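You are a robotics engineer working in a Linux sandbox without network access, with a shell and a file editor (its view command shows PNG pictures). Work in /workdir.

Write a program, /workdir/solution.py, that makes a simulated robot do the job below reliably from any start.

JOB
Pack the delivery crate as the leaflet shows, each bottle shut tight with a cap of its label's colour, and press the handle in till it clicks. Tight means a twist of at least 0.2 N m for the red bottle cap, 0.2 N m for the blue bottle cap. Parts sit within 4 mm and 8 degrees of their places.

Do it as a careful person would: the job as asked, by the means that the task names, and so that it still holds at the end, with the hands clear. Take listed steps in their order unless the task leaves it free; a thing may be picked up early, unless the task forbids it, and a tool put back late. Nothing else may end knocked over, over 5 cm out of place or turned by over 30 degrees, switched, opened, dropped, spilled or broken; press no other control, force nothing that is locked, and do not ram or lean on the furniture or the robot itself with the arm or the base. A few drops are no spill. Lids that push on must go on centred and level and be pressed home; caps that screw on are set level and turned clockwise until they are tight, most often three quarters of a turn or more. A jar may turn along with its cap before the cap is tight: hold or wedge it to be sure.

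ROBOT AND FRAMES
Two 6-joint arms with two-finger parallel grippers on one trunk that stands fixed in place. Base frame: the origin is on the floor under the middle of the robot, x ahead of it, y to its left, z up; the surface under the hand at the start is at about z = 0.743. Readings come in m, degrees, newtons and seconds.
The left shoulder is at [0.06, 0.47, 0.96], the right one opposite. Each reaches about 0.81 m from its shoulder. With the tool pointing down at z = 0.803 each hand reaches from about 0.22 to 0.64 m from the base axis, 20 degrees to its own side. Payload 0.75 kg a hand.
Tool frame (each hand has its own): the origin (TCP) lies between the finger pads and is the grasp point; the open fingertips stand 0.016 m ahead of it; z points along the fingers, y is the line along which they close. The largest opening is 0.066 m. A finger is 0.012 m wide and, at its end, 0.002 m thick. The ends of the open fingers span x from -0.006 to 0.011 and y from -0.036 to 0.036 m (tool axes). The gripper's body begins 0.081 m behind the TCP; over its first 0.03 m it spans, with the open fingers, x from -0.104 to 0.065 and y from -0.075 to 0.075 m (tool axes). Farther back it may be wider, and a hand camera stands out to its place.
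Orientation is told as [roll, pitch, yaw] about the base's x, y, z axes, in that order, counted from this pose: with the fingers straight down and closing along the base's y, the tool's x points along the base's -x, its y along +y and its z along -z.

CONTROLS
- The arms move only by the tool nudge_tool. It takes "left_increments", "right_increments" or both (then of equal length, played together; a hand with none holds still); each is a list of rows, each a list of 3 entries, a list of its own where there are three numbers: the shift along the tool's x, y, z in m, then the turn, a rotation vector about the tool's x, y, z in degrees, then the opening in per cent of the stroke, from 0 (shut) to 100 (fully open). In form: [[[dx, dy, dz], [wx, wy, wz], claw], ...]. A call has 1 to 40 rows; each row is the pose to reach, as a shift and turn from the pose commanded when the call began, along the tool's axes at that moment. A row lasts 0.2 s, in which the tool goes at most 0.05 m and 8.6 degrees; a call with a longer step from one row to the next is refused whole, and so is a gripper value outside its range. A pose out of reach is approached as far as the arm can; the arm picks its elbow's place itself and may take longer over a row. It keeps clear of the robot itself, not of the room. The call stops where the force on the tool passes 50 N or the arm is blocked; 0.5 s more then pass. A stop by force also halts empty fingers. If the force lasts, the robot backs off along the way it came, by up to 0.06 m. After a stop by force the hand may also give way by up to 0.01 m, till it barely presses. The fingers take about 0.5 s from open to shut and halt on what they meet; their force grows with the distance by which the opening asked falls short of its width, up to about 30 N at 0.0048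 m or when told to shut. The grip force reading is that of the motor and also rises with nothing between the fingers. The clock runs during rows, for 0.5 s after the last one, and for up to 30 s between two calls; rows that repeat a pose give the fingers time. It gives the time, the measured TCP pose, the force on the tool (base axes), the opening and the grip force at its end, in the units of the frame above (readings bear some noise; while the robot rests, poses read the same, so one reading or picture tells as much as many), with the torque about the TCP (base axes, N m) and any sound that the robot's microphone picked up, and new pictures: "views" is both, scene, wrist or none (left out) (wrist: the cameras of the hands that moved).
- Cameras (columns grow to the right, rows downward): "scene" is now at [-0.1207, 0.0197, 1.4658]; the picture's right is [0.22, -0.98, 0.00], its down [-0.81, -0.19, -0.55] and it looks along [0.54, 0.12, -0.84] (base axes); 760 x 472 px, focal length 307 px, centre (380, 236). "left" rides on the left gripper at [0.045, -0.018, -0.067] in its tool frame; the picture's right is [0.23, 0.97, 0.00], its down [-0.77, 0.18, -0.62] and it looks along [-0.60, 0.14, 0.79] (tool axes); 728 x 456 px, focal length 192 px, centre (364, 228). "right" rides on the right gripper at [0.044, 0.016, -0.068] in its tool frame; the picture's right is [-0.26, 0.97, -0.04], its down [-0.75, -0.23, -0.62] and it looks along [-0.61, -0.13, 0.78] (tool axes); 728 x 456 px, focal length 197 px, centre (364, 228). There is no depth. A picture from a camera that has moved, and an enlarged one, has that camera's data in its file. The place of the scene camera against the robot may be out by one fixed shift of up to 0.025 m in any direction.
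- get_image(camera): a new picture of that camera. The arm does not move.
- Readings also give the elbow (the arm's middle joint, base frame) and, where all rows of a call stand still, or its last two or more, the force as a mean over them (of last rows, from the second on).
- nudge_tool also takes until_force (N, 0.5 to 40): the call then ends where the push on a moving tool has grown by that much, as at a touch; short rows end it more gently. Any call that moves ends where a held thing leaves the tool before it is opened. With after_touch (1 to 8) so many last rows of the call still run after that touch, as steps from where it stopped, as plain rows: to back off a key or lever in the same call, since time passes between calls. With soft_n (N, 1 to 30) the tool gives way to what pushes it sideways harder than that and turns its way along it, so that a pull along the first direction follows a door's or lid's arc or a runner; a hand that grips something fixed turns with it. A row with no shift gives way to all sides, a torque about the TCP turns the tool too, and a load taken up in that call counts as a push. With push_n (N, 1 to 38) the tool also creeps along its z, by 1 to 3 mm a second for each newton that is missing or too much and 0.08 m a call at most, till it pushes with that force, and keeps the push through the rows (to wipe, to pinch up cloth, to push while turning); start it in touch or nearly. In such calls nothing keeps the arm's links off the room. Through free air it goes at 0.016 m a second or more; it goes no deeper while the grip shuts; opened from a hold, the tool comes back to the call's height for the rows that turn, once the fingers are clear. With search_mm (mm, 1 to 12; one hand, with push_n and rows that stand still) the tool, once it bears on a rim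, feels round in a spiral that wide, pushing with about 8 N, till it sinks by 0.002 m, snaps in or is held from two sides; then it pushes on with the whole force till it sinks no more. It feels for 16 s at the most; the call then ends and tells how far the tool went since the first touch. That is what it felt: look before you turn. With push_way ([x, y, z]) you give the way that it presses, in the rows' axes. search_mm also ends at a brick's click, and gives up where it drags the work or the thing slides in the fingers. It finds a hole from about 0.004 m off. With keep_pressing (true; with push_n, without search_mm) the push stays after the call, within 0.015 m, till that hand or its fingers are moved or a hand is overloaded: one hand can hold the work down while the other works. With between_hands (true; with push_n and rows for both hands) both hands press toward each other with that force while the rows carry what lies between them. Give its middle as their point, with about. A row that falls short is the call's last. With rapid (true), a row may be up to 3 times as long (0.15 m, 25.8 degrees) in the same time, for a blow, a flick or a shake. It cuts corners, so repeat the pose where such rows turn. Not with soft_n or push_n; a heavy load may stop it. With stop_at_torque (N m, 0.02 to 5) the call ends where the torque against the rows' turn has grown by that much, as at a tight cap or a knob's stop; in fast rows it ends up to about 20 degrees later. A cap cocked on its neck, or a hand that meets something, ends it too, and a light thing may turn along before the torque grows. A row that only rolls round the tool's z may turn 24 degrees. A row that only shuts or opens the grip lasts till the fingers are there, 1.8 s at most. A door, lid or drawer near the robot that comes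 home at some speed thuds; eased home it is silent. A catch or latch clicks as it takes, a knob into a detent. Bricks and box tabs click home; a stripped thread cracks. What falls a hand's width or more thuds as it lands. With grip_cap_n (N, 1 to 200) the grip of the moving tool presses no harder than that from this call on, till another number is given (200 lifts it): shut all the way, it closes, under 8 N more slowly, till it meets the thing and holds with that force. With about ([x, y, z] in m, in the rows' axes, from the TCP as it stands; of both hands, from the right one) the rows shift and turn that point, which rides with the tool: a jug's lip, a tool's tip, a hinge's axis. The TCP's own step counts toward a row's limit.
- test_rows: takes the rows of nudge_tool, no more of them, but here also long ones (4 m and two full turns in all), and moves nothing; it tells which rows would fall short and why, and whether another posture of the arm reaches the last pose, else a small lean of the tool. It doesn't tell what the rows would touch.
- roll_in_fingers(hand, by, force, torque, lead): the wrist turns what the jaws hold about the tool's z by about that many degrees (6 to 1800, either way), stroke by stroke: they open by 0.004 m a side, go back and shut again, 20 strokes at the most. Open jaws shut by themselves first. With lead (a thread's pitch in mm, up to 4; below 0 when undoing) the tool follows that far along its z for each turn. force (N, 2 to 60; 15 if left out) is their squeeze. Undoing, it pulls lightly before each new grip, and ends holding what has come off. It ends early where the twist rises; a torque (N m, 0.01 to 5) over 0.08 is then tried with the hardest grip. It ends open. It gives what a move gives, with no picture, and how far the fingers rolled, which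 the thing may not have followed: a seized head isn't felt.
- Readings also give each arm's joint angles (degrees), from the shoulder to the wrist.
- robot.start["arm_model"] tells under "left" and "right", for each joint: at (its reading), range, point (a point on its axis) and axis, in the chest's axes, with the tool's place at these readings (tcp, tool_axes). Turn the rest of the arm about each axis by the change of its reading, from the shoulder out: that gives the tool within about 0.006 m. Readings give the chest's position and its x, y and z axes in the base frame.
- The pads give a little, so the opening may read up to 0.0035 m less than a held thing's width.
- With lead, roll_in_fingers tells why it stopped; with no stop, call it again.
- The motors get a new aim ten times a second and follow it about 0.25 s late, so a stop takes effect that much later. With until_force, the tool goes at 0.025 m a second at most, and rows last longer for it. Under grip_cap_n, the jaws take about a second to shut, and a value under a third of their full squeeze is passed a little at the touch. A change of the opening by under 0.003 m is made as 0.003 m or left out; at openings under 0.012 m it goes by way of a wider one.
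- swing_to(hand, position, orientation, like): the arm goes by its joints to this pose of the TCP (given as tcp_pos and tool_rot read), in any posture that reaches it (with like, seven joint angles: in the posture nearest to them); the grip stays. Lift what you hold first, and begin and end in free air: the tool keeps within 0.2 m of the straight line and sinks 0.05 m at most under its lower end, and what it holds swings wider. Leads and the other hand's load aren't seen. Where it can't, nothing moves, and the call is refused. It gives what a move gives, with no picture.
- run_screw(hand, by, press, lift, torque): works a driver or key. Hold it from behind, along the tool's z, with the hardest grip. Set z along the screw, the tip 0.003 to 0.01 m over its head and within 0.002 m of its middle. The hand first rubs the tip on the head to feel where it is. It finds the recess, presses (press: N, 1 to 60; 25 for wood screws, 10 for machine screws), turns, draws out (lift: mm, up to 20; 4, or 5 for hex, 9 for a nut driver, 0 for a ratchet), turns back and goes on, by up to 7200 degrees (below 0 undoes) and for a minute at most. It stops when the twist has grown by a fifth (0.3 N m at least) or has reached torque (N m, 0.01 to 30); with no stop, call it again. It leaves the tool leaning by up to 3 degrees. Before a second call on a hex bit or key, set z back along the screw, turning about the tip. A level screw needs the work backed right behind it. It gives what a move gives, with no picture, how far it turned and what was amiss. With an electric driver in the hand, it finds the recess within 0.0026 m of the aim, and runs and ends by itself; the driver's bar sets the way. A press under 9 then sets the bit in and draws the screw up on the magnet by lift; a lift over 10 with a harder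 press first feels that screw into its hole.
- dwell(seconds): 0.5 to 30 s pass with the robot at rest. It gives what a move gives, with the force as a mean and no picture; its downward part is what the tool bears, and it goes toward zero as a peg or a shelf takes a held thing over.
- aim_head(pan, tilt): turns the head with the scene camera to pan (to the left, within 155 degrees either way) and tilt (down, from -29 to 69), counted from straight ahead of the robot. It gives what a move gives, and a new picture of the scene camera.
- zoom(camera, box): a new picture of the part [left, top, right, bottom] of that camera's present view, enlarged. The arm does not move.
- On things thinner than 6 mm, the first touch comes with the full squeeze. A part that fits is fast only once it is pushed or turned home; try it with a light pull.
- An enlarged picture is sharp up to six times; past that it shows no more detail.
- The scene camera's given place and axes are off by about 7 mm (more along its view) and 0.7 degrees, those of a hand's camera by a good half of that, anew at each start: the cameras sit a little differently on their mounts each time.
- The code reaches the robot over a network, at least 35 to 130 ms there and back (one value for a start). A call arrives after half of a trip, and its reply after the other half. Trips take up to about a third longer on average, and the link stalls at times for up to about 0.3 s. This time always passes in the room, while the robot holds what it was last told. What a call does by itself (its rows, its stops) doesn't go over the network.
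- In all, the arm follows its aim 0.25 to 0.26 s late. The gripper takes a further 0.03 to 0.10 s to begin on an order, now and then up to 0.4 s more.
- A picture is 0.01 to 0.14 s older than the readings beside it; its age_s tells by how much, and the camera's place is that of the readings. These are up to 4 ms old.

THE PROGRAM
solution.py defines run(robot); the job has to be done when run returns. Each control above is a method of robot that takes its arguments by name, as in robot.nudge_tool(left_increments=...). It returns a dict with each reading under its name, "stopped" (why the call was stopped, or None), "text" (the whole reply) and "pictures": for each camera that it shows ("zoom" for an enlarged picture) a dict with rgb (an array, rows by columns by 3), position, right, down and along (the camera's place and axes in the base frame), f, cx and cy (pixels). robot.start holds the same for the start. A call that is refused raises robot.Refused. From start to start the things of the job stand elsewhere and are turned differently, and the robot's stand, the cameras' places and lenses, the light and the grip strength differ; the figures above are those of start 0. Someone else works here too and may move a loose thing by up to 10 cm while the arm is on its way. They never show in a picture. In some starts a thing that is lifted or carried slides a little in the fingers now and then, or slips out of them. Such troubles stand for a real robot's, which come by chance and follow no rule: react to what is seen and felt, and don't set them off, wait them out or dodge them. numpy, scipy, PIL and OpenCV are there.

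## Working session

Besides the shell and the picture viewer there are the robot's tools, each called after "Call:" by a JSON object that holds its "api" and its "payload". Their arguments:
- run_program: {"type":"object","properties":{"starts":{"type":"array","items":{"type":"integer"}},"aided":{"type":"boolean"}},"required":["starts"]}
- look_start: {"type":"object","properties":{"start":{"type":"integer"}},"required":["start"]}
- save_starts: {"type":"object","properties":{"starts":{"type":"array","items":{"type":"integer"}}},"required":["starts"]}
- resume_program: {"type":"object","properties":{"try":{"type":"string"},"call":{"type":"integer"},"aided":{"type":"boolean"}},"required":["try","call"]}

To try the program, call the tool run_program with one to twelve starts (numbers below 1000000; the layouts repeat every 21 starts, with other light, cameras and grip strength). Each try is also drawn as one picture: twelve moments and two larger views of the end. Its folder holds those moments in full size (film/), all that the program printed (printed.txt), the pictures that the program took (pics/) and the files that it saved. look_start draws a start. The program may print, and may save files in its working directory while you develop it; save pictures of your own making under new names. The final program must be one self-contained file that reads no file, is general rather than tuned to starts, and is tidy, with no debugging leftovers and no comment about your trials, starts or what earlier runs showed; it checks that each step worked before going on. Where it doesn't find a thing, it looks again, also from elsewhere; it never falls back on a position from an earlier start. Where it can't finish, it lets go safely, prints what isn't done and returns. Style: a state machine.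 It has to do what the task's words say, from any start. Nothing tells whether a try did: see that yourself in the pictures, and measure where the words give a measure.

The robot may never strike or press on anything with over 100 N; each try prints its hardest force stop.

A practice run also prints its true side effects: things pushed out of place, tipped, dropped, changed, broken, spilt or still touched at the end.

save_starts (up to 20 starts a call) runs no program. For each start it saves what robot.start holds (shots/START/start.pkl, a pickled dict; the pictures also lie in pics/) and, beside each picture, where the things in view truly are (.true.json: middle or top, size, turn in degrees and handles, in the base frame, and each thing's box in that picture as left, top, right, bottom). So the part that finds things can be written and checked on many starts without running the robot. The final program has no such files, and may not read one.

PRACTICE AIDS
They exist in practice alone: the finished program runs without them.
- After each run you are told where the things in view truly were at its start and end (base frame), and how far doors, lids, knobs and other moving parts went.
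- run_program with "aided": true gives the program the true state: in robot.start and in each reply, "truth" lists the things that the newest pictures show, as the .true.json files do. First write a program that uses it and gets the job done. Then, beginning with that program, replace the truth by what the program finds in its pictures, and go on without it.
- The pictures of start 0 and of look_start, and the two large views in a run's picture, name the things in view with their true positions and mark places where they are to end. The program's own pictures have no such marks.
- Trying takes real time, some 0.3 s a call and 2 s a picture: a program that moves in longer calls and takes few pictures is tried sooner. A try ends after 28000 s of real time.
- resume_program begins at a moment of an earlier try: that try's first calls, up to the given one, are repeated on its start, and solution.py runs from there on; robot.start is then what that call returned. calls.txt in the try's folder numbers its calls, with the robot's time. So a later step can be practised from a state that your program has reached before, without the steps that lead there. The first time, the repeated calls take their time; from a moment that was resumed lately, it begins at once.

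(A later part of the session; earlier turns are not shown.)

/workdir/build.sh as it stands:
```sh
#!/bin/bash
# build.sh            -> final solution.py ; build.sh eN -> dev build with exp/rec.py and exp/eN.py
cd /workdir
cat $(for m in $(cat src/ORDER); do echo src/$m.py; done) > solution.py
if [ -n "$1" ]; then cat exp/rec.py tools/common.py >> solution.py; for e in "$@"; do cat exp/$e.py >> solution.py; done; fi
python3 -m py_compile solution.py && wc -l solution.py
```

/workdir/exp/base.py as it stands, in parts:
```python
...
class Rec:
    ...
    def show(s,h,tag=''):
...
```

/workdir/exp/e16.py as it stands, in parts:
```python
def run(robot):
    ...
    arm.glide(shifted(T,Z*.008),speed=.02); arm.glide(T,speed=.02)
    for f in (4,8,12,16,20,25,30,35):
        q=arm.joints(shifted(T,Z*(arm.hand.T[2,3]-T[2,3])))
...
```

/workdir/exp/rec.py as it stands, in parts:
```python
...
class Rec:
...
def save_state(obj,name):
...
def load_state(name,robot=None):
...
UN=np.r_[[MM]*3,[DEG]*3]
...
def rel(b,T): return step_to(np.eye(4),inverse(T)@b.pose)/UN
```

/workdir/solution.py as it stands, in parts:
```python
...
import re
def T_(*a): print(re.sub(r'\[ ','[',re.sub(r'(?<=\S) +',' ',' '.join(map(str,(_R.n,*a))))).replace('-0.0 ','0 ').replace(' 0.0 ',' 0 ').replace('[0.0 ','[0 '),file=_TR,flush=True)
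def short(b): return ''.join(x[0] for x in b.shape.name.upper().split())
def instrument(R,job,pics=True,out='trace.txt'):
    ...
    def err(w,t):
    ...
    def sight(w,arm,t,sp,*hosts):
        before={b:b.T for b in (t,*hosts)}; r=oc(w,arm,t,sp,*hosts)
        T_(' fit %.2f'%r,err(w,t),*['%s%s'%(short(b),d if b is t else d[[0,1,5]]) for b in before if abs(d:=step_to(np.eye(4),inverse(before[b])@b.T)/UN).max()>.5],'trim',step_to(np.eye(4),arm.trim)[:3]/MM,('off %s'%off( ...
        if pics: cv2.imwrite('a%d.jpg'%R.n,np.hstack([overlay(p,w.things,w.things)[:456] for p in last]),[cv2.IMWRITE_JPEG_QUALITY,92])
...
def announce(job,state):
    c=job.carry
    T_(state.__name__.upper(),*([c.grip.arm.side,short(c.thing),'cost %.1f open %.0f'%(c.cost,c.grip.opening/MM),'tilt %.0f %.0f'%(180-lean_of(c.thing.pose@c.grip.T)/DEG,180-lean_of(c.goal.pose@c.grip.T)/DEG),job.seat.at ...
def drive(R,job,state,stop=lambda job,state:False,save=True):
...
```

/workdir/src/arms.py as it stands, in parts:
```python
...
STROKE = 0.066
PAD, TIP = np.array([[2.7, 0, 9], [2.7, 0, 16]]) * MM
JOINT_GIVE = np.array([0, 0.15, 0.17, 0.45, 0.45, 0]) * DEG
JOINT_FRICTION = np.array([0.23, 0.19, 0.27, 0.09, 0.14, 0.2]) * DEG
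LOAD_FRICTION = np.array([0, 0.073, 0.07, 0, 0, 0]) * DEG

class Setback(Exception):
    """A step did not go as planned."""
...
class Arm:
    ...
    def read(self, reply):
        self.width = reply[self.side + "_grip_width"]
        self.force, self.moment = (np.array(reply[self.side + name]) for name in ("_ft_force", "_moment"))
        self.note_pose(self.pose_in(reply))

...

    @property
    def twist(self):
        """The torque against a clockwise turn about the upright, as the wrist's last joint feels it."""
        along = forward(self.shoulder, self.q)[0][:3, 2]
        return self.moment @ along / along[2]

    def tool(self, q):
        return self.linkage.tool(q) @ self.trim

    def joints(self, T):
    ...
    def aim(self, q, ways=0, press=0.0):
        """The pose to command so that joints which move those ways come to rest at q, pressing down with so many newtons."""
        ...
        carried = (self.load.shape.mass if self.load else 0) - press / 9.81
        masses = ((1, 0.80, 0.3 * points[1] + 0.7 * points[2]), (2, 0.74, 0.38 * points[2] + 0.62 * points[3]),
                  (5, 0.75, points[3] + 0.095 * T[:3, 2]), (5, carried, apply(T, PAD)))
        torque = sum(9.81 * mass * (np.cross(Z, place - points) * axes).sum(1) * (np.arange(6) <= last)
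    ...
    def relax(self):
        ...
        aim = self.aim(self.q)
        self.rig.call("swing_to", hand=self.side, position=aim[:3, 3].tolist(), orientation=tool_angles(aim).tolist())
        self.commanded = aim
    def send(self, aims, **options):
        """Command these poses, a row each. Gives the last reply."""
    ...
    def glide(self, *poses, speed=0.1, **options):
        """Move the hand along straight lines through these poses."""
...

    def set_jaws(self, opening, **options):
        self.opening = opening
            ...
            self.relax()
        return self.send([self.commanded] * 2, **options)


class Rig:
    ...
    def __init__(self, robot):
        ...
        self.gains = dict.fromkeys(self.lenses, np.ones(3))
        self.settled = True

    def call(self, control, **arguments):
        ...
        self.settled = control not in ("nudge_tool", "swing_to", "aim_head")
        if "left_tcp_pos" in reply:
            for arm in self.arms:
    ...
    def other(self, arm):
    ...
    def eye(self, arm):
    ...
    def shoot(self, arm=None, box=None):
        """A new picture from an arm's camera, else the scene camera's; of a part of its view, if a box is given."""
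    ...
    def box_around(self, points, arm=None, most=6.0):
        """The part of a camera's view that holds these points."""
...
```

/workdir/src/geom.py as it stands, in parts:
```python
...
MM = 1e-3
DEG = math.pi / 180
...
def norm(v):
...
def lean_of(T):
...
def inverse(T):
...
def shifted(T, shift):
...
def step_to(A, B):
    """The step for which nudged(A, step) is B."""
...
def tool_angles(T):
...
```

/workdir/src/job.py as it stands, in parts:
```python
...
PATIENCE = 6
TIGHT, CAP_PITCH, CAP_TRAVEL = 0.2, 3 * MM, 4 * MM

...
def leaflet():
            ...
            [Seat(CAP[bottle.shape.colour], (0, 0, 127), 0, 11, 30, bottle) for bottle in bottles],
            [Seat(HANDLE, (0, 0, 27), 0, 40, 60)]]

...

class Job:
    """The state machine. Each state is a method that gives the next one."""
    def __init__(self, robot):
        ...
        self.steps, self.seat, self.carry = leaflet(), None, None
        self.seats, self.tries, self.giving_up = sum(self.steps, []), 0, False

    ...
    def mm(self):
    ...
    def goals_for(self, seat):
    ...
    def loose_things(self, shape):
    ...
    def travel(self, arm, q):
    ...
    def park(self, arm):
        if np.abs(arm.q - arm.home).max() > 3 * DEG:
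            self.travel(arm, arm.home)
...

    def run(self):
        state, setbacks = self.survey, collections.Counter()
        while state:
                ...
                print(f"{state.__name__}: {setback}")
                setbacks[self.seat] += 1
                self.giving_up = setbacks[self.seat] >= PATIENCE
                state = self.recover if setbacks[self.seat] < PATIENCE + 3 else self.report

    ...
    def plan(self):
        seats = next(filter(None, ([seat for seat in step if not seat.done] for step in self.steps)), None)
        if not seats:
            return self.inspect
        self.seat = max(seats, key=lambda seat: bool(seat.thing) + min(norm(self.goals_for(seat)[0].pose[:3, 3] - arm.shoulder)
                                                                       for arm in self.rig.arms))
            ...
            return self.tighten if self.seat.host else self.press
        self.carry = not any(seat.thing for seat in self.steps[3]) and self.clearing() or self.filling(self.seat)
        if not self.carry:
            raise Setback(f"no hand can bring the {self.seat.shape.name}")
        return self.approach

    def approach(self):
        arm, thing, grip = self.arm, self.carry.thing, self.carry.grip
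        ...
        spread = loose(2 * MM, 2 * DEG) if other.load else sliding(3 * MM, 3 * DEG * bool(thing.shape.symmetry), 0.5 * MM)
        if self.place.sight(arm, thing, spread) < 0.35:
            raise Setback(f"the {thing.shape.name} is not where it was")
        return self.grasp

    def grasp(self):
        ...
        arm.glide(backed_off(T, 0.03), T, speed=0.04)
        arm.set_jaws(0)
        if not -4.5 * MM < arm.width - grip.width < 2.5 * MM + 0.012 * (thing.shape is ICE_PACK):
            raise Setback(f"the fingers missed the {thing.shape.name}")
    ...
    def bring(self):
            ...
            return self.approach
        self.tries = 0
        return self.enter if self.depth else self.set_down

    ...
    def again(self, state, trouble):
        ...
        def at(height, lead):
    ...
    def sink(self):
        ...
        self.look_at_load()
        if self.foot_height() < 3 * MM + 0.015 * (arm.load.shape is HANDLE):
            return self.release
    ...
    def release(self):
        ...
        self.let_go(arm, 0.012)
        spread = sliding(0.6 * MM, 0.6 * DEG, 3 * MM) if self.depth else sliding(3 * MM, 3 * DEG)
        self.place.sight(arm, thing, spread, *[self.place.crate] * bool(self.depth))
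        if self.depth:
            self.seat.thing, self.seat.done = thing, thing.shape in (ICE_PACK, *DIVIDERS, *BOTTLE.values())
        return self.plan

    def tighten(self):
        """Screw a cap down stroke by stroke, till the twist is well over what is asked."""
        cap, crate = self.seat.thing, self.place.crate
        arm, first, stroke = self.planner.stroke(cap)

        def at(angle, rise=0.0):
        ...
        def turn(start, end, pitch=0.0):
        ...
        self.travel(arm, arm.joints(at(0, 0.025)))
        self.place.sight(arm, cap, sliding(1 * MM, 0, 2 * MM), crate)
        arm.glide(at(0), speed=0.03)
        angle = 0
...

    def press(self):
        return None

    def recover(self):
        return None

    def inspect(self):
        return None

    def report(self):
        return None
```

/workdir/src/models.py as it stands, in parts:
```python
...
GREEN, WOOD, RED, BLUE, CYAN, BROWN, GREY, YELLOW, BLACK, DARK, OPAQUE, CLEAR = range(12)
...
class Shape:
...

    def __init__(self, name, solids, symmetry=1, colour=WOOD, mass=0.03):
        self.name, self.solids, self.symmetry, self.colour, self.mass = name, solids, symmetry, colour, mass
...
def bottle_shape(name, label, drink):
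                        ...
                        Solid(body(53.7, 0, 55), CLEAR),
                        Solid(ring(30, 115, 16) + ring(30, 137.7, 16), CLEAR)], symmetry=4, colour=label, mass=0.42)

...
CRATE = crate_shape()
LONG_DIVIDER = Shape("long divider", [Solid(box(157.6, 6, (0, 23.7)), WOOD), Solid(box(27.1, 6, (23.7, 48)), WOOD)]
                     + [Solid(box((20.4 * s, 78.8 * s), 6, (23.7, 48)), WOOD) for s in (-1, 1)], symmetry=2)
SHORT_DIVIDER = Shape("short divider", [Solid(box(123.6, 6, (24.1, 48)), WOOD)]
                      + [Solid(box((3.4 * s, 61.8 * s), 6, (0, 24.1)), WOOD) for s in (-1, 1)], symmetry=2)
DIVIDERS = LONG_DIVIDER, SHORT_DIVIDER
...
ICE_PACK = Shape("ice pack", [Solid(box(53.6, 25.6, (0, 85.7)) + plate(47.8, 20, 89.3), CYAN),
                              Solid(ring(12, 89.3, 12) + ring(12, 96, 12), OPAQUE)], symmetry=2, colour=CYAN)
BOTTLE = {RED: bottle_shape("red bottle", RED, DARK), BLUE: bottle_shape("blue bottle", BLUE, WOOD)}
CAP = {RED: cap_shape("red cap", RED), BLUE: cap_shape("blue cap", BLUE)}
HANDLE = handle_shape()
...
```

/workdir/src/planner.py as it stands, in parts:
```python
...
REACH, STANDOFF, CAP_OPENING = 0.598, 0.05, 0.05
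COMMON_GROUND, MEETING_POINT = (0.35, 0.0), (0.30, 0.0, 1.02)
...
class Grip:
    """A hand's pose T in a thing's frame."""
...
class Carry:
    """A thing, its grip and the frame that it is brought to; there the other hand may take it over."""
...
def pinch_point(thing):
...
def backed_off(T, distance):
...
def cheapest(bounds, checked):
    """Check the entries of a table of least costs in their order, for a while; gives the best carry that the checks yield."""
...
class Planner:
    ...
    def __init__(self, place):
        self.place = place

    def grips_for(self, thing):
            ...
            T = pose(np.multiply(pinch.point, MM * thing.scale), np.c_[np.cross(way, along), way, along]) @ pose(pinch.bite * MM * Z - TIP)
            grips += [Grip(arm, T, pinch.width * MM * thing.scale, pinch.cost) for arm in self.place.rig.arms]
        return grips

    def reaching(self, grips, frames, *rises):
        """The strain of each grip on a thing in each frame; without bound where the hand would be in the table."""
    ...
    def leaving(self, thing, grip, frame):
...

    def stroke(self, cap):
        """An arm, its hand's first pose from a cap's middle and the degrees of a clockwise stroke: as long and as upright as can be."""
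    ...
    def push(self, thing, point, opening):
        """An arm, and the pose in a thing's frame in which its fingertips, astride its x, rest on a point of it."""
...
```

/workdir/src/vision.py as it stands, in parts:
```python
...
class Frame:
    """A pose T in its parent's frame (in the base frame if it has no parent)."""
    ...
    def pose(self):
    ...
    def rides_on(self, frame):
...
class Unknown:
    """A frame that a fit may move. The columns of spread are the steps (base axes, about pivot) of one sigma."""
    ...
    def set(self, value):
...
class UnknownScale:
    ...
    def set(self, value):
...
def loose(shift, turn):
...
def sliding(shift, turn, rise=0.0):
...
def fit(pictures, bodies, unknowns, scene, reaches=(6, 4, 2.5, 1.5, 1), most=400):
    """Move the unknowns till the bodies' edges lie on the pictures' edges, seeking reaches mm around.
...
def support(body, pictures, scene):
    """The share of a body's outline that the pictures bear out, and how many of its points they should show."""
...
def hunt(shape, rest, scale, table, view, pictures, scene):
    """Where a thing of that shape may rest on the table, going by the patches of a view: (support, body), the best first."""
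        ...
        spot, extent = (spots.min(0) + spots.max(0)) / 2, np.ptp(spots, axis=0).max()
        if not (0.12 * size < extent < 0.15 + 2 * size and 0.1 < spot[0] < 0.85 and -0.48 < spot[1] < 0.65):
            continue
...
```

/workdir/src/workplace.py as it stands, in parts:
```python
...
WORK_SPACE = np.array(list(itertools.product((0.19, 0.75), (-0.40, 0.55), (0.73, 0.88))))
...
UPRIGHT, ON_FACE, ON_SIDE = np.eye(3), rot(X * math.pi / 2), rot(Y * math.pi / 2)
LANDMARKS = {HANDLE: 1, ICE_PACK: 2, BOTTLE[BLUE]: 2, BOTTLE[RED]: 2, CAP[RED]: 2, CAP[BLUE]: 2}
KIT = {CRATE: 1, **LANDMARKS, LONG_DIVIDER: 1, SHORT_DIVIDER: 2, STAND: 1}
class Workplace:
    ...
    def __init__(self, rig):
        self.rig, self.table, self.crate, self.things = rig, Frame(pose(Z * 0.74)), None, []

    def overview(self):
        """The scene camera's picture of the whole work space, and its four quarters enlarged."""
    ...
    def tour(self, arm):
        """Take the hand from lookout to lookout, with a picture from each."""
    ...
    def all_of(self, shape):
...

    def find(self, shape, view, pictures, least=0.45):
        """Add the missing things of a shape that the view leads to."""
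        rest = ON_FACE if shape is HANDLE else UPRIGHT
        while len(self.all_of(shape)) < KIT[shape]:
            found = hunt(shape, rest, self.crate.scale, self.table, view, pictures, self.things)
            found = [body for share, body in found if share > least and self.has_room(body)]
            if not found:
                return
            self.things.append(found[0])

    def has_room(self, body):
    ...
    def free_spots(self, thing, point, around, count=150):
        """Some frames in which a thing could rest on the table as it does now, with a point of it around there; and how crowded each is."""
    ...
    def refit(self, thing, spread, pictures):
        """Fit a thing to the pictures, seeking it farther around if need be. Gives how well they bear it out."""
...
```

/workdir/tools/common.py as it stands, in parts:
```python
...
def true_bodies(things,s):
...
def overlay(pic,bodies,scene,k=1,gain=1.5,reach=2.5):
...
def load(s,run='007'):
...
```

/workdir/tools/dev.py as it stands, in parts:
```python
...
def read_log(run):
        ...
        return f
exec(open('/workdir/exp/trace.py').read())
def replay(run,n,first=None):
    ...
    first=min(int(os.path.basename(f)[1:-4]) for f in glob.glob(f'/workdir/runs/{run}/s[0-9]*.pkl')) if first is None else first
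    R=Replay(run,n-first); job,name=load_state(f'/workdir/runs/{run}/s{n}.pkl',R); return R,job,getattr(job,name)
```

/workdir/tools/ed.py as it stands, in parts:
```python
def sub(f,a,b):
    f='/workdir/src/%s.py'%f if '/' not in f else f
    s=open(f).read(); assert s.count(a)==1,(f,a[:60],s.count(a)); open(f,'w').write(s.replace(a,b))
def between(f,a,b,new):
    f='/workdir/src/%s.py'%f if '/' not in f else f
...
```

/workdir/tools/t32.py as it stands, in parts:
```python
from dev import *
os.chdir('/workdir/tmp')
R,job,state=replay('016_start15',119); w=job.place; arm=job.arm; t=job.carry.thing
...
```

```bash
cd /workdir && cat runs/024*/trace.txt runs/024*/printed.txt
```

```text
792 left [0 -10.0 -43.2]
797 fit 0.97 ok H[0 -0.3 0.2 0 0.0 0.6] trim [-0.2 0.1 0.3] off [-0.4 -0.1 0.7 0 0.0 0.7]
800 4 [0.3 0.1 0 0 -0.1 0.0] [-0.3 0.5 3.8] 0.0106 [] [('stopped', None)]
801 8 [0.1 0.3 0 0 0.0 0.0] [1.0 0.2 4.1] 0.0106 [] [('stopped', None)]
802 12 [0.1 0.4 -0.1 0 0.0 0.0] [0.6 0.3 7.1] 0.0106 [] [('stopped', None)]
803 16 [-0.2 0.6 -0.2 0.1 0.1 0.0] [-0.8 1.3 7.3] 0.0107 [] [('stopped', None)]
804 20 [-0.1 0.5 -0.4 0 0.0 0.0] [-0.1 0 11.0] 0.0107 [] [('stopped', None)]
805 25 [0 0.4 -0.5 0 -0.1 0.0] [2.2 -1.2 16.0] 0.0107 [] [('stopped', None)]
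806 30 [-0.1 0.9 -0.7 0 -0.1 0.0] [0.4 0 16.6] 0.0107 [] [('stopped', None)]
807 35 [0 0.7 -0.8 -0.1 0 0.0] [2.2 -1.4 20.1] 0.0108 [] [('stopped', None)]
811 fit 0.95 ok H[1.0 0.2 -0.4 0 0.0 0.1] trim [-0.2 -0.7 0.7] off [0.6 0.2 0.3 0 0.0 0.8]
816 fit 0.96 ok H[-0.5 0 0.4 0 0.0 -0.2] trim [-0.4 -0.7 0.8] off [0.1 0.2 0.7 0 0.0 0.6]
```

```bash
cd /workdir/tools && python3 - <<'E'
from dev import *
for run,n0 in (('023_start3',477),('024_start3',792),('016_start3',0)):
    L=read_log(run); keys=set()
    for i,(n,k,r) in enumerate(L):
        t=r.get('text',''); keys|=set(r)
        if any(w in t.lower() for w in ('click','sound','thud','hear','crack')): print(run,n0+i,n,[l for l in t.split('\n') if any(w in l.lower() for w in ('click','sound','thud','hear','crack'))])
    print(keys)
print(L[-5][2]['text'])
E
```

```text
{'right_tool_rot', 'right_grip_width', 'right_moment', 'right_grasp_force', '5.63 times; it has an f, cx and cy of its own', 'left_tool_rot', 'right_joint angles', '3.84 times; it has an f, cx and cy of its own', '6.00 times; it has an f, cx and cy of its own', 'right_elbow', 'left_tcp_pos', '5.08 times; it has an f, cx and cy of its own', '4.58 times; it has an f, cx and cy of its own', 'time', 'left_elbow', "right joints allow a turn about the tool's z of", 'pictures', '4.11 times; it has an f, cx and cy of its own', 'truth', '2.90 times; it has an f, cx and cy of its own', 'left_grip_width', '5.36 times; it has an f, cx and cy of its own', 'right_ft_force', '4.97 times; it has an f, cx and cy of its own', '4.90 times; it has an f, cx and cy of its own', 'text', 'left_grasp_force', 'left_mean force', '5.56 times; it has an f, cx and cy of its own', '2.89 times; it has an f, cx and cy of its own', '5.43 times; it has an f, cx and cy of its own', '5.00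 times; it has an f, cx and cy of its own', 'right_mean force', 'chest axes', 'arm_model', '4.44 times; it has an f, cx and cy of its own', 'chest position', '5.10 times; it has an f, cx and cy of its own', '5.97 times; it has an f, cx and cy of its own', '4.77 times; it has an f, cx and cy of its own', '5.98 times; it has an f, cx and cy of its own', 'right_tcp_pos', '3.35 times; it has an f, cx and cy of its own', 'left_ft_force', '5.02 times; it has an f, cx and cy of its own', 'left_moment', '4.94 times; it has an f, cx and cy of its own', 'taken', '3.60 times; it has an f, cx and cy of its own', "left joints allow a turn about the tool's z of", 'left_joint angles', 'head pan, tilt', '1.00 times; it has an f, cx and cy of its own', 'stopped'}
{'right_tool_rot', 'arm_model', 'right_grip_width', 'right_moment', 'right_grasp_force', 'left_tool_rot', 'right_joint angles', '3.84 times; it has an f, cx and cy of its own', 'chest position', 'right_elbow', 'left_tcp_pos', 'time', 'left_elbow', 'right_tcp_pos', 'pictures', 'truth', 'left_ft_force', 'left_moment', 'left_grip_width', 'taken', "left joints allow a turn about the tool's z of", 'left_joint angles', 'right_ft_force', 'head pan, tilt', '5.37 times; it has an f, cx and cy of its own', 'text', 'left_grasp_force', 'left_mean force', 'stopped', 'right_mean force', 'chest axes'}
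{'right_tool_rot', 'right_grip_width', 'right_moment', 'right_grasp_force', 'left_tool_rot', 'right_joint angles', '6.00 times; it has an f, cx and cy of its own', 'right_elbow', '4.37 times; it has an f, cx and cy of its own', 'left_tcp_pos', '5.08 times; it has an f, cx and cy of its own', 'time', 'left_elbow', '3.97 times; it has an f, cx and cy of its own', '5.30 times; it has an f, cx and cy of its own', "right joints allow a turn about the tool's z of", 'pictures', 'truth', 'left_grip_width', '4.50 times; it has an f, cx and cy of its own', '2.78 times; it has an f, cx and cy of its own', 'right_ft_force', '4.97 times; it has an f, cx and cy of its own', 'text', 'left_grasp_force', 'left_mean force', '4.61 times; it has an f, cx and cy of its own', '5.00 times; it has an f, cx and cy of its own', 'right_mean force', 'chest axes', '5.24 times; it has an f, cx and cy of its own', 'arm_model', '4.44 times; it has an f, cx and cy of its own', 'chest position', '5.97 times; it has an f, cx and cy of its own', '4.77 times; it has an f, cx and cy of its own', '5.98 times; it has an f, cx and cy of its own', '1.50 times; it has an f, cx and cy of its own', 'right_tcp_pos', 'left_ft_force', '2.79 times; it has an f, cx and cy of its own', 'left_moment', '4.45 times; it has an f, cx and cy of its own', '4.20 times; it has an f, cx and cy of its own', 'taken', "left joints allow a turn about the tool's z of", 'left_joint angles', '5.85 times; it has an f, cx and cy of its own', 'head pan, tilt', '5.37 times; it has an f, cx and cy of its own', '4.79 times; it has an f, cx and cy of its own', '4.63 times; it has an f, cx and cy of its own', '4.95 times; it has an f, cx and cy of its own', 'stopped', '4.80 times; it has an f, cx and cy of its own', '3.69 times; it has an f, cx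 and cy of its own'}
time: 443.5
left_tcp_pos: [0.5078, 0.1405, 0.907]
left_tool_rot: [0.4, 11.4, -163.8]
left_ft_force: [1.4, -1.9, 10.9]
left_moment: [0.21, 0.03, 0.05]
left_grip_width: 0.0341
left_grasp_force: 32.9
left_joint angles: [39.7, 39.3, 0.0, 60.6, -9.7, 73.5, -122.0]
left_elbow: [0.2421, 0.3192, 1.1541]
right_tcp_pos: [0.3012, -0.4418, 1.0698]
right_tool_rot: [0.0, -9.9, 54.8]
right_ft_force: [-0.1, 0.3, -1.2]
right_moment: [0.01, -0.02, 0.01]
right_grip_width: 0.038
right_grasp_force: 0.1
right_joint angles: [0.1, -26.1, 0.0, 114.0, 8.0, 86.4, -54.9]
right_elbow: [-0.0178, -0.4699, 1.2559]
left joints allow a turn about the tool's z of: [50.0, -290.0]
chest position: [-0.0003, -0.0, 0.9599]
chest axes: [[1.0, 0.0, 0.0002], [0.0, 1.0, 0.0], [-0.0002, 0.0, 1.0]]
head pan, tilt: [4.9, 50.0]
```

```bash
cd /workdir && PYTHONPATH=tools python3 - <<'E'
from ed import *
sub('src/arms.py','JOINT_GIVE = np.array([0, 0.15, 0.17, 0.45, 0.45, 0]) * DEG','JOINT_GIVE = np.array([0, 0.24, 0.272, 0.72, 0.72, 0]) * DEG')
sub('src/arms.py','LOAD_FRICTION = np.array([0, 0.073, 0.07, 0, 0, 0]) * DEG','LOAD_FRICTION = np.array([0, 0.117, 0.112, 0, 0, 0]) * DEG')
sub('src/arms.py','(1, 0.80,','(1, 0.50,'); sub('src/arms.py','(2, 0.74,','(2, 0.46,'); sub('src/arms.py','(5, 0.75,','(5, 0.47,')
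sub('src/models.py','mass=0.42','mass=0.265'); sub('src/models.py','mass=0.03','mass=0.02')
sub('exp/e16.py','(4,8,12,16,20,25,30,35)','(10,16,20,24,28,32,36,40,44)')
E
./build.sh trace e16
```

```text
2016 solution.py
```

Call:
{"api": "resume_program", "payload": {"try": "023_start3", "call": 792, "aided": true}}

```text
start 3: the program ran to its end; ended at 921 s after 25 calls; force stops 0; side effects: none; picture: runs/025_start3/film.png
truly, at the start (base frame, m): long divider middle [0.355, 0.293, 0.77], turned 79.0 degrees; short divider middle [0.316, 0.301, 0.77], turned 79.0 degrees; ice pack middle [0.47, 0.313, 0.787], turned -149.0 degrees; short divider middle [0.278, 0.309, 0.77], turned -101.0 degrees; ice pack middle [0.527, 0.448, 0.787], turned 4.0 degrees; black coffee bottle middle [0.463, -0.052, 0.808], turned -69.0 degrees; black coffee bottle middle [0.615, -0.177, 0.808], turned 80.0 degrees; milk coffee bottle middle [0.309, 0.004, 0.808], turned -90.0 degrees; milk coffee bottle middle [0.595, 0.062, 0.808], turned 12.0 degrees; red bottle cap middle [0.246, -0.008, 0.748], turned -90.0 degrees; red bottle cap middle [0.252, 0.063, 0.748], turned -83.0 degrees; blue bottle cap middle [0.266, 0.194, 0.748], turned -89.0 degrees; blue bottle cap middle [0.406, 0.389, 0.748], turned -165.0 degrees; carrying handle middle [0.312, -0.161, 0.75], turned -92.0 degrees; slotted stand middle [0.316, 0.301, 0.75], turned -101.0 degrees; delivery crate middle [0.46, 0.152, 0.772], turned -43.0 degrees
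truly, at the end (base frame, m): long divider middle [0.46, 0.152, 0.774], turned 137.0 degrees; short divider middle [0.472, 0.141, 0.774], turned 47.0 degrees; ice pack middle [0.481, 0.176, 0.797], turned -42.0 degrees; ice pack middle [0.439, 0.129, 0.797], turned 138.0 degrees; black coffee bottle middle [0.446, 0.207, 0.818], turned 46.0 degrees; black coffee bottle middle [0.404, 0.162, 0.818], turned 134.0 degrees; milk coffee bottle middle [0.516, 0.143, 0.818], turned -44.0 degrees; milk coffee bottle middle [0.474, 0.097, 0.818], turned 46.0 degrees; red bottle cap middle [0.404, 0.162, 0.881], turned -150.0 degrees; red bottle cap middle [0.446, 0.207, 0.881], turned -93.0 degrees; blue bottle cap middle [0.474, 0.097, 0.881], turned 90.0 degrees; blue bottle cap middle [0.516, 0.143, 0.881], turned -11.0 degrees; carrying handle middle [0.46, 0.152, 0.852], turned 138.0 degrees; delivery crate middle [0.46, 0.152, 0.772], turned -42.0 degrees; slotted stand middle [0.315, 0.302, 0.75], turned -101.0 degrees; leaflet middle [0.752, 0.102, 0.874], turned -90.0 degrees
```

```bash
cd /workdir && cat runs/025*/trace.txt runs/025*/printed.txt
```

```text
792 left [0 -10.0 -43.2]
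797 fit 0.96 ok H[0 -0.2 0.2 0 0.0 0.5] trim [-0.3 0 0.7] off [-0.4 0 0.7 0 0.0 0.7]
800 10 [0.1 0.4 -0.4 0 0.1 -0.0] [1.0 -0.5 6.6] 0.0106 [] [('stopped', None)]
801 16 [-0.2 0.7 -0.8 0.1 0.1 -0.0] [1.5 -0.4 14.1] 0.0107 [] [('stopped', None)]
802 20 [-0.5 0.8 -1.1 0.1 0.1 -0.0] [0.3 0.5 18.3] 0.0107 [] [('stopped', None)]
803 24 [-0.4 0.7 -1.2 0 0.1 -0.1] [1.5 -0.4 22.3] 0.0108 [] [('stopped', None)]
804 28 [0.1 0.3 -1.9 -0.1 0 -0.1] [3.0 -2.0 24.5] 0.011 ['heard: snap'] [('stopped', None), ('heard', 'snap')]
805 32 [0.2 0.3 -2.1 -0.1 -0.2 -0.1] [4.4 -3.3 30.7] 0.011 [] [('stopped', None)]
806 36 [0.1 0.3 -2.1 0 -0.1 -0.1] [4.7 -2.2 34.1] 0.011 [] [('stopped', None)]
807 40 [0.3 0.3 -2.2 -0.1 -0.2 -0.1] [5.5 -4.1 41.0] 0.011 [] [('stopped', None)]
808 44 [0.3 0.4 -2.2 -0.1 -0.2 -0.1] [3.7 -1.7 45.3] 0.011 [] [('stopped', None)]
812 fit 0.95 ok H[0.3 0.3 -1.2 0 0.0 0.0] trim [-0.3 -1.0 0.7] off [-0.1 0.2 -0.5 0 0.0 0.7]
817 fit 0.94 ok trim [-0.7 -0.6 0.8] off [-0.1 0.2 -0.5 0 0.0 0.7]
```

```bash
cd /workdir
PYTHONPATH=tools python3 - <<'E'
from ed import *
between('src/job.py','    def press(self):','','''    def press(self):
        """Lean on the handle's bar with the fingertips, harder and harder, till it clicks."""
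        handle = self.seat.thing
        arm, touch = self.planner.push(handle, Z * 169.8 * self.mm, 0.01)
        self.park(self.rig.other(arm))
        arm.opening = 0.01
        self.travel(arm, arm.joints(shifted(handle.pose @ touch, 0.02 * Z)))
        self.check_seat(arm)
        for height in (8 * MM, 0):
            arm.glide(shifted(handle.pose @ touch, Z * height), speed=0.02)
        for force in range(10, 43, 4):
            self.seat.done = self.rig.clicked
            arm.lean(force)
            if self.seat.done or norm(step_to(handle.pose @ touch, arm.hand.T)[:3]) > 0.012:
                break
        self.seat.done = self.rig.clicked
        arm.lean(0)
        arm.glide(shifted(arm.hand.T, 0.025 * Z), speed=0.04)
        if not self.seat.done:
            raise Setback("the handle did not click")
        print("the handle has clicked in")
        return self.plan

    def check_seat(self, arm):
        """Look at the thing in the present seat. Where it is gone or stands proud, the seat counts as empty again."""
        seat, thing = self.seat, self.seat.thing
        shown = self.place.sight(arm, thing, sliding(0.7 * MM, 0.6 * DEG, 2.5 * MM), self.place.crate)
        if shown < 0.3 or norm(thing.pose[:3, 3] - self.goals_for(seat)[0].pose[:3, 3] + Z * 2 * MM * bool(seat.host)) > 4.5 * MM:
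            seat.thing, seat.done = None, False
            if shown < 0.3:
                self.place.things.remove(thing)
            raise Setback(f"the {thing.shape.name} does not sit in its place")

    def recover(self):
        """After a setback: take the empty hands away, and put down what is still held."""
        if self.place.ground is None:
            return self.report if self.giving_up else self.survey
        for arm in self.rig.arms:
            if arm.load and arm.set_jaws(0) < 2.5 * MM:
                self.place.things.remove(arm.load)
                arm.load = None
            if not arm.load and not arm.at_home:
                arm.set_jaws(min(STROKE, arm.width + 0.012))
                arm.glide(backed_off(arm.hand.T, 0.02), speed=0.05)
                self.park(arm)
        for arm in self.rig.arms:
            if arm.load:
                self.carry = self.planner.put_back(arm)
                return self.bring
        return self.plan

    def inspect(self):
        """With the hands clear, look once more at the parts that show."""
        for arm in self.rig.arms:
            self.park(arm)
        for self.seat in self.steps[4] + self.steps[5]:
            self.check_seat(self.rig.left)
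        return self.report

    def report(self):
        undone = [seat.shape.name for seat in self.seats if not seat.done]
        print("not done: " + ", ".join(undone) if undone else "the crate is packed")


def run(robot):
    Job(robot).run()
''')
between('src/job.py','''        spread = sliding(0.6 * MM, 0.6 * DEG, 3 * MM) if''','    def tighten','''        if self.depth:
            self.seat.thing, self.seat.done = thing, thing.shape in (ICE_PACK, *DIVIDERS, *BOTTLE.values())
            self.check_seat(arm)
        else:
            self.place.sight(arm, thing, sliding(3 * MM, 3 * DEG))
        return self.plan

''')
sub('src/job.py','''        if not seats:
            return self.inspect
''','''        if not seats or self.giving_up:
            return self.inspect
''')
sub('src/job.py','''        for self.seat in self.steps[4] + self.steps[5]:
            self.check_seat(self.rig.left)''','''        for self.seat in self.steps[4] + self.steps[5]:
            if self.seat.done:
                self.check_seat(self.rig.left)''')
sub('src/job.py','''        self.carry = not any(seat.thing''','''        self.place.take_stock()
        self.carry = not any(seat.thing''')
sub('src/job.py','''        if self.place.sight(arm, thing, spread) < 0.35:
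            raise Setback(f"the {thing.shape.name} is not where it was")
        return self.grasp''','''        before = thing.skin
        if self.place.sight(arm, thing, spread) < 0.5:
            raise Setback(f"the {thing.shape.name} is not where it was")
        return self.grasp if other.load or np.abs(thing.skin - before).max() < 5 * MM else self.plan''')
sub('src/job.py','''        arm.set_jaws(0)
        if not -4.5 * MM < arm.width - grip.width''','''        if not -4.5 * MM < arm.set_jaws(0) - grip.width''')
sub('src/job.py','''        self.tries = 0
        return self.enter''','''        self.tries, self.rig.clicked = 0, False
        return self.enter''')
sub('src/job.py',"3 * MM + 0.015 * (arm.load.shape is HANDLE)","3 * MM")
between('src/job.py','''        self.place.sight(arm, cap, sliding(1 * MM, 0, 2 * MM), crate)
        arm.glide(at(0), speed=0.03)''','''    def press(self)''','''        self.check_seat(arm)
        arm.glide(at(0), speed=0.03)
        friction = 0
        for _ in range(math.ceil(900 / stroke)):
            friction, angle, twists = max(friction, turn(0, 5)), 5, [0]
            if abs(arm.set_jaws(0) - 35 * self.mm) > 4 * MM:
                raise Setback(f"the fingers missed the {cap.shape.name}")
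            while angle < stroke and not is_tight(twists):
                start, angle = angle, min(stroke, angle + (10 if twists[-1] > 0.4 * TIGHT else 25))
                twists.append(turn(start, angle, CAP_PITCH) - friction)
            arm.set_jaws(CAP_OPENING)
            self.check_seat(arm)
            if is_tight(twists):
                arm.glide(at(angle, 0.025), speed=0.05)
                print(f"the {cap.shape.name} is tight at {max(twists):.2f} N m")
                self.seat.done = True
                return self.plan
            friction = max(friction, -turn(angle, 0))
        raise Setback(f"the {cap.shape.name} does not get tight")

''')
sub('src/job.py','cap, crate = self.seat.thing, self.place.crate','cap = self.seat.thing')
sub('src/job.py','TIGHT, CAP_PITCH, CAP_TRAVEL = 0.2, 3 * MM, 4 * MM','TIGHT, CAP_PITCH = 0.2, 3 * MM')
sub('src/job.py','''class Job:''','''def is_tight(twists):
    """Whether a stroke's twists have gone well past the mark, or stay past it while the pads slip."""
    return twists[-1] > 1.5 * TIGHT or min(twists[-3:]) > 1.15 * TIGHT


class Job:''')
sub('src/job.py','(0, 0, 27), 0, 40, 60)','(0, 0, 27.5), 0, 38, 58)')
sub('src/job.py','''                setbacks[self.seat] += 1
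''','''                setbacks[self.seat] += 1
                self.planner.failed += [self.carry] * (state in (self.grasp, self.bring, self.enter, self.sink))
''')
sub('src/arms.py','''        return self.send([self.commanded] * 2, **options)
''','''        self.send([self.commanded] * 2)
        return self.width

    def lean(self, force):
        self.send([self.aim(self.q, 0, force)] * 2)
''')
sub('src/arms.py','def set_jaws(self, opening, **options):','def set_jaws(self, opening):')
sub('src/arms.py','''    def tool(self, q):
        return self.linkage''','''    @property
    def at_home(self):
        return np.abs(self.q - self.home).max() < 3 * DEG

    def tool(self, q):
        return self.linkage''')
sub('src/job.py','if np.abs(arm.q - arm.home).max() > 3 * DEG:','if not arm.at_home:')
sub('src/arms.py','''        self.settled = True
''','''        self.settled, self.clicked = True, False
''')
sub('src/arms.py','''        if "left_tcp_pos" in reply:''','''        self.clicked |= any(sound in str(reply.get("heard")) for sound in ("snap", "click"))
        if "left_tcp_pos" in reply:''')
sub('src/arms.py','''        self.width = reply[self.side + "_grip_width"]
''','''        self.width, self.posture = reply[self.side + "_grip_width"], reply[self.side + "_joint angles"]
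''')
sub('src/arms.py','orientation=tool_angles(aim).tolist())','orientation=tool_angles(aim).tolist(), like=list(self.posture))')
sub('src/planner.py','''        self.place = place
''','''        self.place, self.failed = place, []
''')
sub('src/planner.py','''for arm in self.place.rig.arms]
        return grips''','''for arm in self.place.rig.arms]
        for grip, carry in itertools.product(grips, self.failed):
            grip.cost += 1.5 * (carry.thing.shape is thing.shape and carry.grip.arm is grip.arm and norm(carry.grip.T - grip.T) < 0.4)
        return grips''')
sub('src/planner.py','''    def stroke(self, cap):''','''    def put_back(self, arm):
        """A way to put a held thing down on the table."""
        thing, grip = arm.load, Grip(arm, inverse(arm.load.T), arm.width + 3 * MM, 0)
        spots, tolls = self.place.free_spots(thing, pinch_point(thing), np.add(COMMON_GROUND, (0, 0.4 * arm.shoulder[1])))
        carry = cheapest(self.reaching([grip], spots, 0, 0.02)[0] + tolls,
                         lambda cost, k: Carry(thing, grip, spots[k], cost + self.leaving(thing, grip, spots[k])))
        if not carry:
            raise Setback(f"there is no place to put the {thing.shape.name} down")
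        return carry

    def stroke(self, cap):''')
sub('src/workplace.py','''Frame(pose(Z * 0.74)), None, []
''','''Frame(pose(Z * 0.74)), None, []
        self.top = self.ground = None
''')
sub('src/workplace.py','''    def find(self, shape, view, pictures, least=0.45):
        """Add the missing things of a shape that the view leads to."""
        rest = ON_FACE if shape is HANDLE else UPRIGHT
        while len(self.all_of(shape)) < KIT[shape]:
            found = hunt(shape, rest, self.crate.scale, self.table, view, pictures, self.things)
            found = [body for share, body in found if share > least and self.has_room(body)]
            if not found:
                return
            self.things.append(found[0])
''','''    def missing(self):
        return [shape for shape, count in KIT.items() if len(self.all_of(shape)) < count]

    def find(self, shape, view, pictures, least=0.45, fallen=False):
        """Add the missing things of a shape that the view leads to."""
        rests = [ON_FACE if shape is HANDLE else UPRIGHT] + FALLEN.get(shape, []) * fallen
        while shape in self.missing():
            found = [item for rest in rests for item in hunt(shape, rest, self.crate.scale, self.table, view, pictures, self.things)]
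            found = [(share, body) for share, body in found if share > least and self.has_room(body)]
            if not found:
                return
            self.things.append(max(found, key=lambda item: item[0])[1])

    def take_stock(self):
        """Check that the things on the table stand where they stood, and seek those that do not: at last from the lookouts."""
        rig = self.rig
        views = [rig.shoot(box=rig.box_around(WORK_SPACE))] + [self.steadied(rig.shoot(arm)) for arm in rig.arms]
        for thing in [thing for thing in self.things if thing.parent is self.table]:
            share, length = support(thing, views, self.things)
            if length > 30 and share < 0.55 and self.refit(thing, sliding(4 * MM, 3 * DEG), views) < 0.55:
                if thing is self.crate:
                    self.refit(thing, sliding(0.02, 5 * DEG), views)
                else:
                    self.things.remove(thing)
        for farther in (False, True):
            if self.missing():
                for arm in rig.arms:
                    yield arm
                overview, tiles = self.overview()
                tours = [self.tour(arm) if farther else [(rig.shoot(arm), arm.q)] for arm in rig.arms]
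                views = [self.steadied(view) for tour in tours for view, _ in tour]
                for least, view, shape in itertools.product((0.7, 0.5), [overview] + views, self.missing()):
                    self.find(shape, view, tiles + views, least, fallen=True)

    def steadied(self, view):
        """A hand's view, with the hand fitted to the things that it shows."""
        things = [thing for thing in self.things if thing.rides_on(self.table)]
        fit([view], things, [Unknown(view.eye.parent, loose(1.2 * MM, 0.25 * DEG))], self.things, (4, 2, 1), 100)
        return view
''')
sub('src/workplace.py','''LANDMARKS = {''','''FALLEN = {ICE_PACK: [ON_FACE, ON_SIDE], LONG_DIVIDER: [ON_FACE], SHORT_DIVIDER: [ON_FACE], CAP[RED]: [ON_SIDE], CAP[BLUE]: [ON_SIDE]}
LANDMARKS = {''')
# split: check in take_stock, seeking as its own method
between('src/workplace.py','''        for farther in (False, True):''','''    def steadied''','''
    def search(self, farther):
        """Seek the missing things from where the cameras are, or farther, from the lookouts."""
        overview, tiles = self.overview()
        tours = [self.tour(arm) if farther else [(self.rig.shoot(arm), arm.q)] for arm in self.rig.arms]
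        views = [self.steadied(view) for tour in tours for view, _ in tour]
        for least, view, shape in itertools.product((0.7, 0.5)[:1 + farther], [overview] + views, self.missing()):
            self.find(shape, view, tiles + views, least, fallen=True)

''')
sub('src/workplace.py','stand where they stood, and seek those that do not: at last from the lookouts.','stand where they stood, and strike off those that are gone.')
sub('src/job.py','''        self.place.take_stock()
        self.carry''','''        self.place.take_stock()
        if set(self.place.missing()) - self.given_up:
            return self.search
        self.carry''')
sub('src/job.py','''    def approach(self):''','''    def search(self):
        for arm in self.rig.arms:
            self.park(arm)
        for farther in (False, True):
            if self.place.missing():
                self.place.search(farther)
        self.given_up = set(self.place.missing())
        if not self.loose_things(self.seat.shape):
            self.given_up = set()
            raise Setback(f"the {self.seat.shape.name} is not in sight")
        return self.plan

    def approach(self):''')
sub('src/job.py','self.seats, self.tries, self.giving_up = sum(self.steps, []), 0, False','self.seats, self.tries, self.giving_up, self.given_up = sum(self.steps, []), 0, False, set()')
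import re
s=open('src/job.py').read().replace('self.given_up','self.unfound'); open('src/job.py','w').write(s)
sub('src/vision.py','0.1 < spot[0] < 0.85','0.1 < spot[0] < 0.8')
E
cat > exp/trace.py <<'E'

# ---- dev tracing: writes trace.txt, overlays and state pickles
import re, resource, traceback
def T_(*a): print(re.sub(r'-?\b0\.0\b','0',re.sub(r'\[ ','[',re.sub(r'(?<=\S) +',' ',' '.join(map(str,(_R.n,*a)))))),file=_TR,flush=True)
def short(b): return ''.join(x[0] for x in b.shape.name.upper().split())
STATES='survey plan search approach grasp bring set_down enter sink release tighten press recover inspect report'.split()
_KEEP={}
def _wrap(cls,name,make):
    o=_KEEP.setdefault((cls,name),cls.__dict__[name]); f=make(o)
    if not isinstance(f,property): f.__name__=name
    setattr(cls,name,f)
class Halt(BaseException): pass
def instrument(R,job,pics=True,out='trace.txt',stop=lambda job,name:False,save=True):
    global _R,_TR; _R=R; _TR=open(out,'w') if out else sys.stdout
    np.set_printoptions(precision=1,floatmode='fixed'); last=[]
    def off(): return rel(job.carry.thing,job.carry.goal.pose) if job.carry else np.ones(6)*999
    def err(w,t):
        B=true_bodies(R.last.get('truth') or [],w.crate.scale); c=[b for b in B if b.shape is CRATE]; m=[b for b in B if b.shape is t.shape and norm(b.middle-t.middle)<.03]
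        if not(c and m): return ''
        b=min(m,key=lambda b:norm(b.middle-t.middle)); d=((t.middle-w.crate.middle)-(np.array(b.centre)-c[0].middle))/MM
        return 'ERR %s'%d.round().astype(int) if abs(d).max()>2.2+2*(t.shape in (HANDLE,ICE_PACK)) else 'ok'
    def look(o):
        def f(*a): last[:]=o(*a); return list(last)
        return f
    def sight(o):
        def f(w,arm,t,sp,*hosts):
            before={b:b.T for b in (t,*hosts)}; r=o(w,arm,t,sp,*hosts); tr=step_to(np.eye(4),arm.trim)[:3]/MM
            T_(' fit %.2f'%r,err(w,t),*['%s%s'%(short(b),d if b is t else d[[0,1,5]]) for b in before if abs(d:=step_to(np.eye(4),inverse(before[b])@b.T)/UN).max()>.9],*['trim',tr]*int(abs(tr).max()>2),('off %s'%off()) if job.carry and job.carry.thing is t and norm(off()[:3])<100 else '')
            if pics: cv2.imwrite('a%d.jpg'%R.n,np.hstack([overlay(p,w.things,w.things)[:456] for p in last]),[cv2.IMWRITE_JPEG_QUALITY,92])
            last.clear(); return r
        return f
    def follow(o):
        def f(a,path,**k):
            r=o(a,path,**k); e=step_to(a.tool(path[-1]),a.hand.T)/UN; near=a.load and norm(off()[:3])<100
            if abs(e).max()>3.5 or near or abs(a.force).max()>12: T_(' move',*(['off',off()] if near else ['err',e]),'F',a.force.round().astype(int),'w %.1f'%(a.width/MM))
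            return r
        return f
    def set_jaws(o):
        def f(a,w):
            r=o(a,w)
            if not w: T_(' shut %.1f'%(a.width/MM))
            return r
        return f
    def twist(o):
        def f(a): v=o.fget(a); print('%.0f'%(v*100),end=' ',file=_TR); return v
        return property(f)
    def call(o):
        def f(s,c,**k):
            r=o(s,c,**k)
            if r.get('heard') or r.get('stopped'): T_(' !!',r.get('heard') or '',r.get('stopped') or '')
            return r
        return f
    def stock(o):
        def f(w,*a):
            b={t:t.middle for t in w.things}; o(w,*a)
            for t in b:
                if t not in w.things: T_(' !! gone',short(t),(b[t]/MM).round())
                elif norm(t.middle-b[t])>3*MM: T_(' !! shifted',short(t),(t.middle-b[t])/MM)
            for t in w.things:
                if t not in b: T_(' !! found',short(t),(t.middle/MM).round(),'lean %.0f'%(lean_of(t.pose)/DEG),err(w,t))
        return f
    def state(o):
        def f(j):
            name=o.__name__; c=j.carry
            if save: save_state((j,name),'s%d.pkl'%R.n) if not os.path.exists('s%d.pkl'%R.n) else 0
            if stop(j,name): raise Halt
            T_(name.upper(),*([c.grip.arm.side,short(c.thing),'cost %.1f open %.0f'%(c.cost,c.grip.opening/MM),'tilt %.0f %.0f'%(180-lean_of(c.thing.pose@c.grip.T)/DEG,180-lean_of(c.goal.pose@c.grip.T)/DEG),j.seat.at if j.depth else 'air' if c.onward else 'table'] if name=='approach' else []))
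            try: return o(j)
            except Setback as e: T_(' !! SETBACK',e); raise
        return f
    def stroke(o):
        def f(p,cap): r=o(p,cap); T_(' stroke',r[0].side,'tilt %.0f'%(180-lean_of(r[1])/DEG),r[2]); return r
        return f
    for cls,name,make in [(Workplace,'look',look),(Workplace,'sight',sight),(Workplace,'take_stock',stock),(Workplace,'search',stock),(Arm,'follow',follow),(Arm,'set_jaws',set_jaws),(Arm,'twist',twist),(Rig,'call',call),(Planner,'stroke',stroke)]+[(Job,n,state) for n in STATES]: _wrap(cls,name,make)
def drive(R,job,state=None):
    try: job.run(*[getattr(job,state)] if state else [])
    except Halt: pass
    except Exception: T_('!! CRASH',traceback.format_exc()); raise
    finally:
        u=resource.getrusage(0); T_('!! end %.0fs cpu %.0fs %.0f MB'%(time.time()-R.t0,u.ru_utime+u.ru_stime,u.ru_maxrss/1024),'undone',sum(not s.done for s in job.seats))
def resume(robot,run,n,**k):
    R=Rec(robot); R.n=n; job,name=load_state(f'/workdir/runs/{run}/s{n}.pkl',R); instrument(R,job,**k); return R,job,name
def tr(R,name,near=None):
    c=[x for x in R.last.get('truth') or [] if name in x['name']]
    if near is not None and c: c=[min(c,key=lambda x:norm(np.subtract(x['centre'],near)))]
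    return [(x['centre'],x['yaw'],x['tilt']) for x in c]
E
PYTHONPATH=tools python3 - <<'E'
from ed import *
sub('src/job.py','''    def run(self):
        state, setbacks = self.survey, collections.Counter()''','''    def run(self, state):
        setbacks = collections.Counter()''')
sub('src/job.py','    Job(robot).run()','    job = Job(robot)\n    job.run(job.survey)')
sub('exp/trace.py',"def drive(R,job,state=None):\n    try: job.run(*[getattr(job,state)] if state else [])","def drive(R,job,state='survey'):\n    try: job.run(getattr(job,state))")
E
cat > exp/e11.py <<'E'
def run(robot):
    R=Rec(robot); job=Job(R); instrument(R,job,pics=False); drive(R,job)
E
cat > tools/rp.py <<'E'
# replay states of a run offline: rp.py run n1 n2 ...   (prints the trace of that one state each; overlays go to tmp/a<call>.jpg)
from dev import *
os.chdir('/workdir/tmp')
for n in map(int,sys.argv[2:]):
    R,job,state=replay(sys.argv[1],n); instrument(R,job,out=None,save=False)
    try: getattr(job,state.__name__)()
    except (Setback,Diverged) as e: print('stop',e)
E
df -h /workdir | tail -1; du -sh runs/016_start3 runs/023_start3 runs/016_start3/pics runs/016_start3/log.pkl; cat tools/t27.py; env | grep -i thread; head -3 runs/023_start3/calls.txt; ls runs/023_start3/pics | head -5
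```

```text
/dev/vda        252G  4.3G   77G   6% /
346M	runs/016_start3
211M	runs/023_start3
# offline dry run of the planner (teleporting)
from dev import *
from multiprocessing import Pool
def goto(job,a,q):
    p=job.planner.route(a,q); a.note_pose(forward(a.shoulder,q)[0]); return len(p)
def at(a,T): a.note_pose(forward(a.shoulder,a.joints(T))[0])
def one(s):
    w=load_state('tmp/w%d.pkl'%s); job=Job.__new__(Job); job.rig,job.place,job.planner=w.rig,w,Planner(w); job.steps,job.seat,job.carry=leaflet(),None,None
    st=pickle.load(open('shots/0/start.pkl','rb'))
    for a in w.rig.arms:
        b=Arm(w.rig,a.side,st); a.__dict__={**b.__dict__,**a.__dict__,'home':b.home}; a.note_pose(forward(a.shoulder,a.home)[0])
    out=['%d:'%s]; t0=time.time(); tag=''; n=0; nxt=None
    try:
        while (nxt or (job.choose() if hasattr(job,'choose') else job.plan())) and len(out)<40:
            c=job.carry=nxt or job.carry; a=c.grip.arm; t=c.thing; relay=c.goal.parent in (w.table,None); c.width,c.opening=c.grip.width,c.grip.opening
            tag='%s%s%s%.1f/%.0f'%(short(t),'*^'[bool(c.onward)]*relay,a.side[0],c.cost,180-lean_of(t.pose@c.grip.T)/DEG)
            if c.cost>2.5 or relay or len(sys.argv)>1: out.append(tag)
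            o=w.rig.other(a); nxt or goto(job,o,o.home); a.opening=a.width=c.opening
            goto(job,a,a.joints(backed_off(t.pose@c.grip.T,STANDOFF))); at(a,t.pose@c.grip.T); t.put(t.pose,a.hand); a.load=t; a.opening=0; a.width=c.width
            if nxt: o.load=None; o.opening=o.width=o.width+.02; at(o,backed_off(o.hand.T,STANDOFF)); goto(job,o,o.home)
            else: at(a,shifted(a.hand.T,.025*Z))
            nxt=c.onward
            try: goto(job,a,a.joints(job.hand_at((0 if relay else job.seat.depth*job.mm)+.012)))
            except Setback: out.append('NOWAY:'+tag); save_state(job,'tmp/noway%d.pkl'%s)
            if nxt: at(a,job.hand_at(0)); continue
            at(a,job.hand_at(0)); t.put(t.pose,c.goal.parent); a.load=None; a.width=a.opening=c.width+.01; at(a,backed_off(a.hand.T,STANDOFF))
            n=(n+1)*relay
            if n>2: raise Setback('loop')
            if relay: continue
            job.seat.thing,job.seat.done=t,True
            if t.shape in CAP.values():
                b,turns=job.planner.stroke(t)
                if len(turns)<15: out.append('(%s%.0f,%d)'%(b.side[0],180-lean_of(turns[0])/DEG,10*len(turns)-10))
            if t.shape is HANDLE:
                b,T=job.planner.push(t,Z*171*job.mm,.01); out.append('push %s%.0f'%(b.side[0],180-lean_of(T)/DEG))
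    except Setback as e: out.append('FAIL %s after %s'%(e,tag)); save_state(job,'tmp/fail%d.pkl'%s)
    print(*out,'%.0fs'%(time.time()-t0),flush=True)
if __name__=='__main__': Pool(2).map(one,[int(a) for a in sys.argv[1:]] or range(21),1)
1 0.8 s swing_to
2 3.4 s nudge_tool
3 4.1 s swing_to
522_left.json
522_left.png
525_zoom.json
525_zoom.png
526_zoom.json
```

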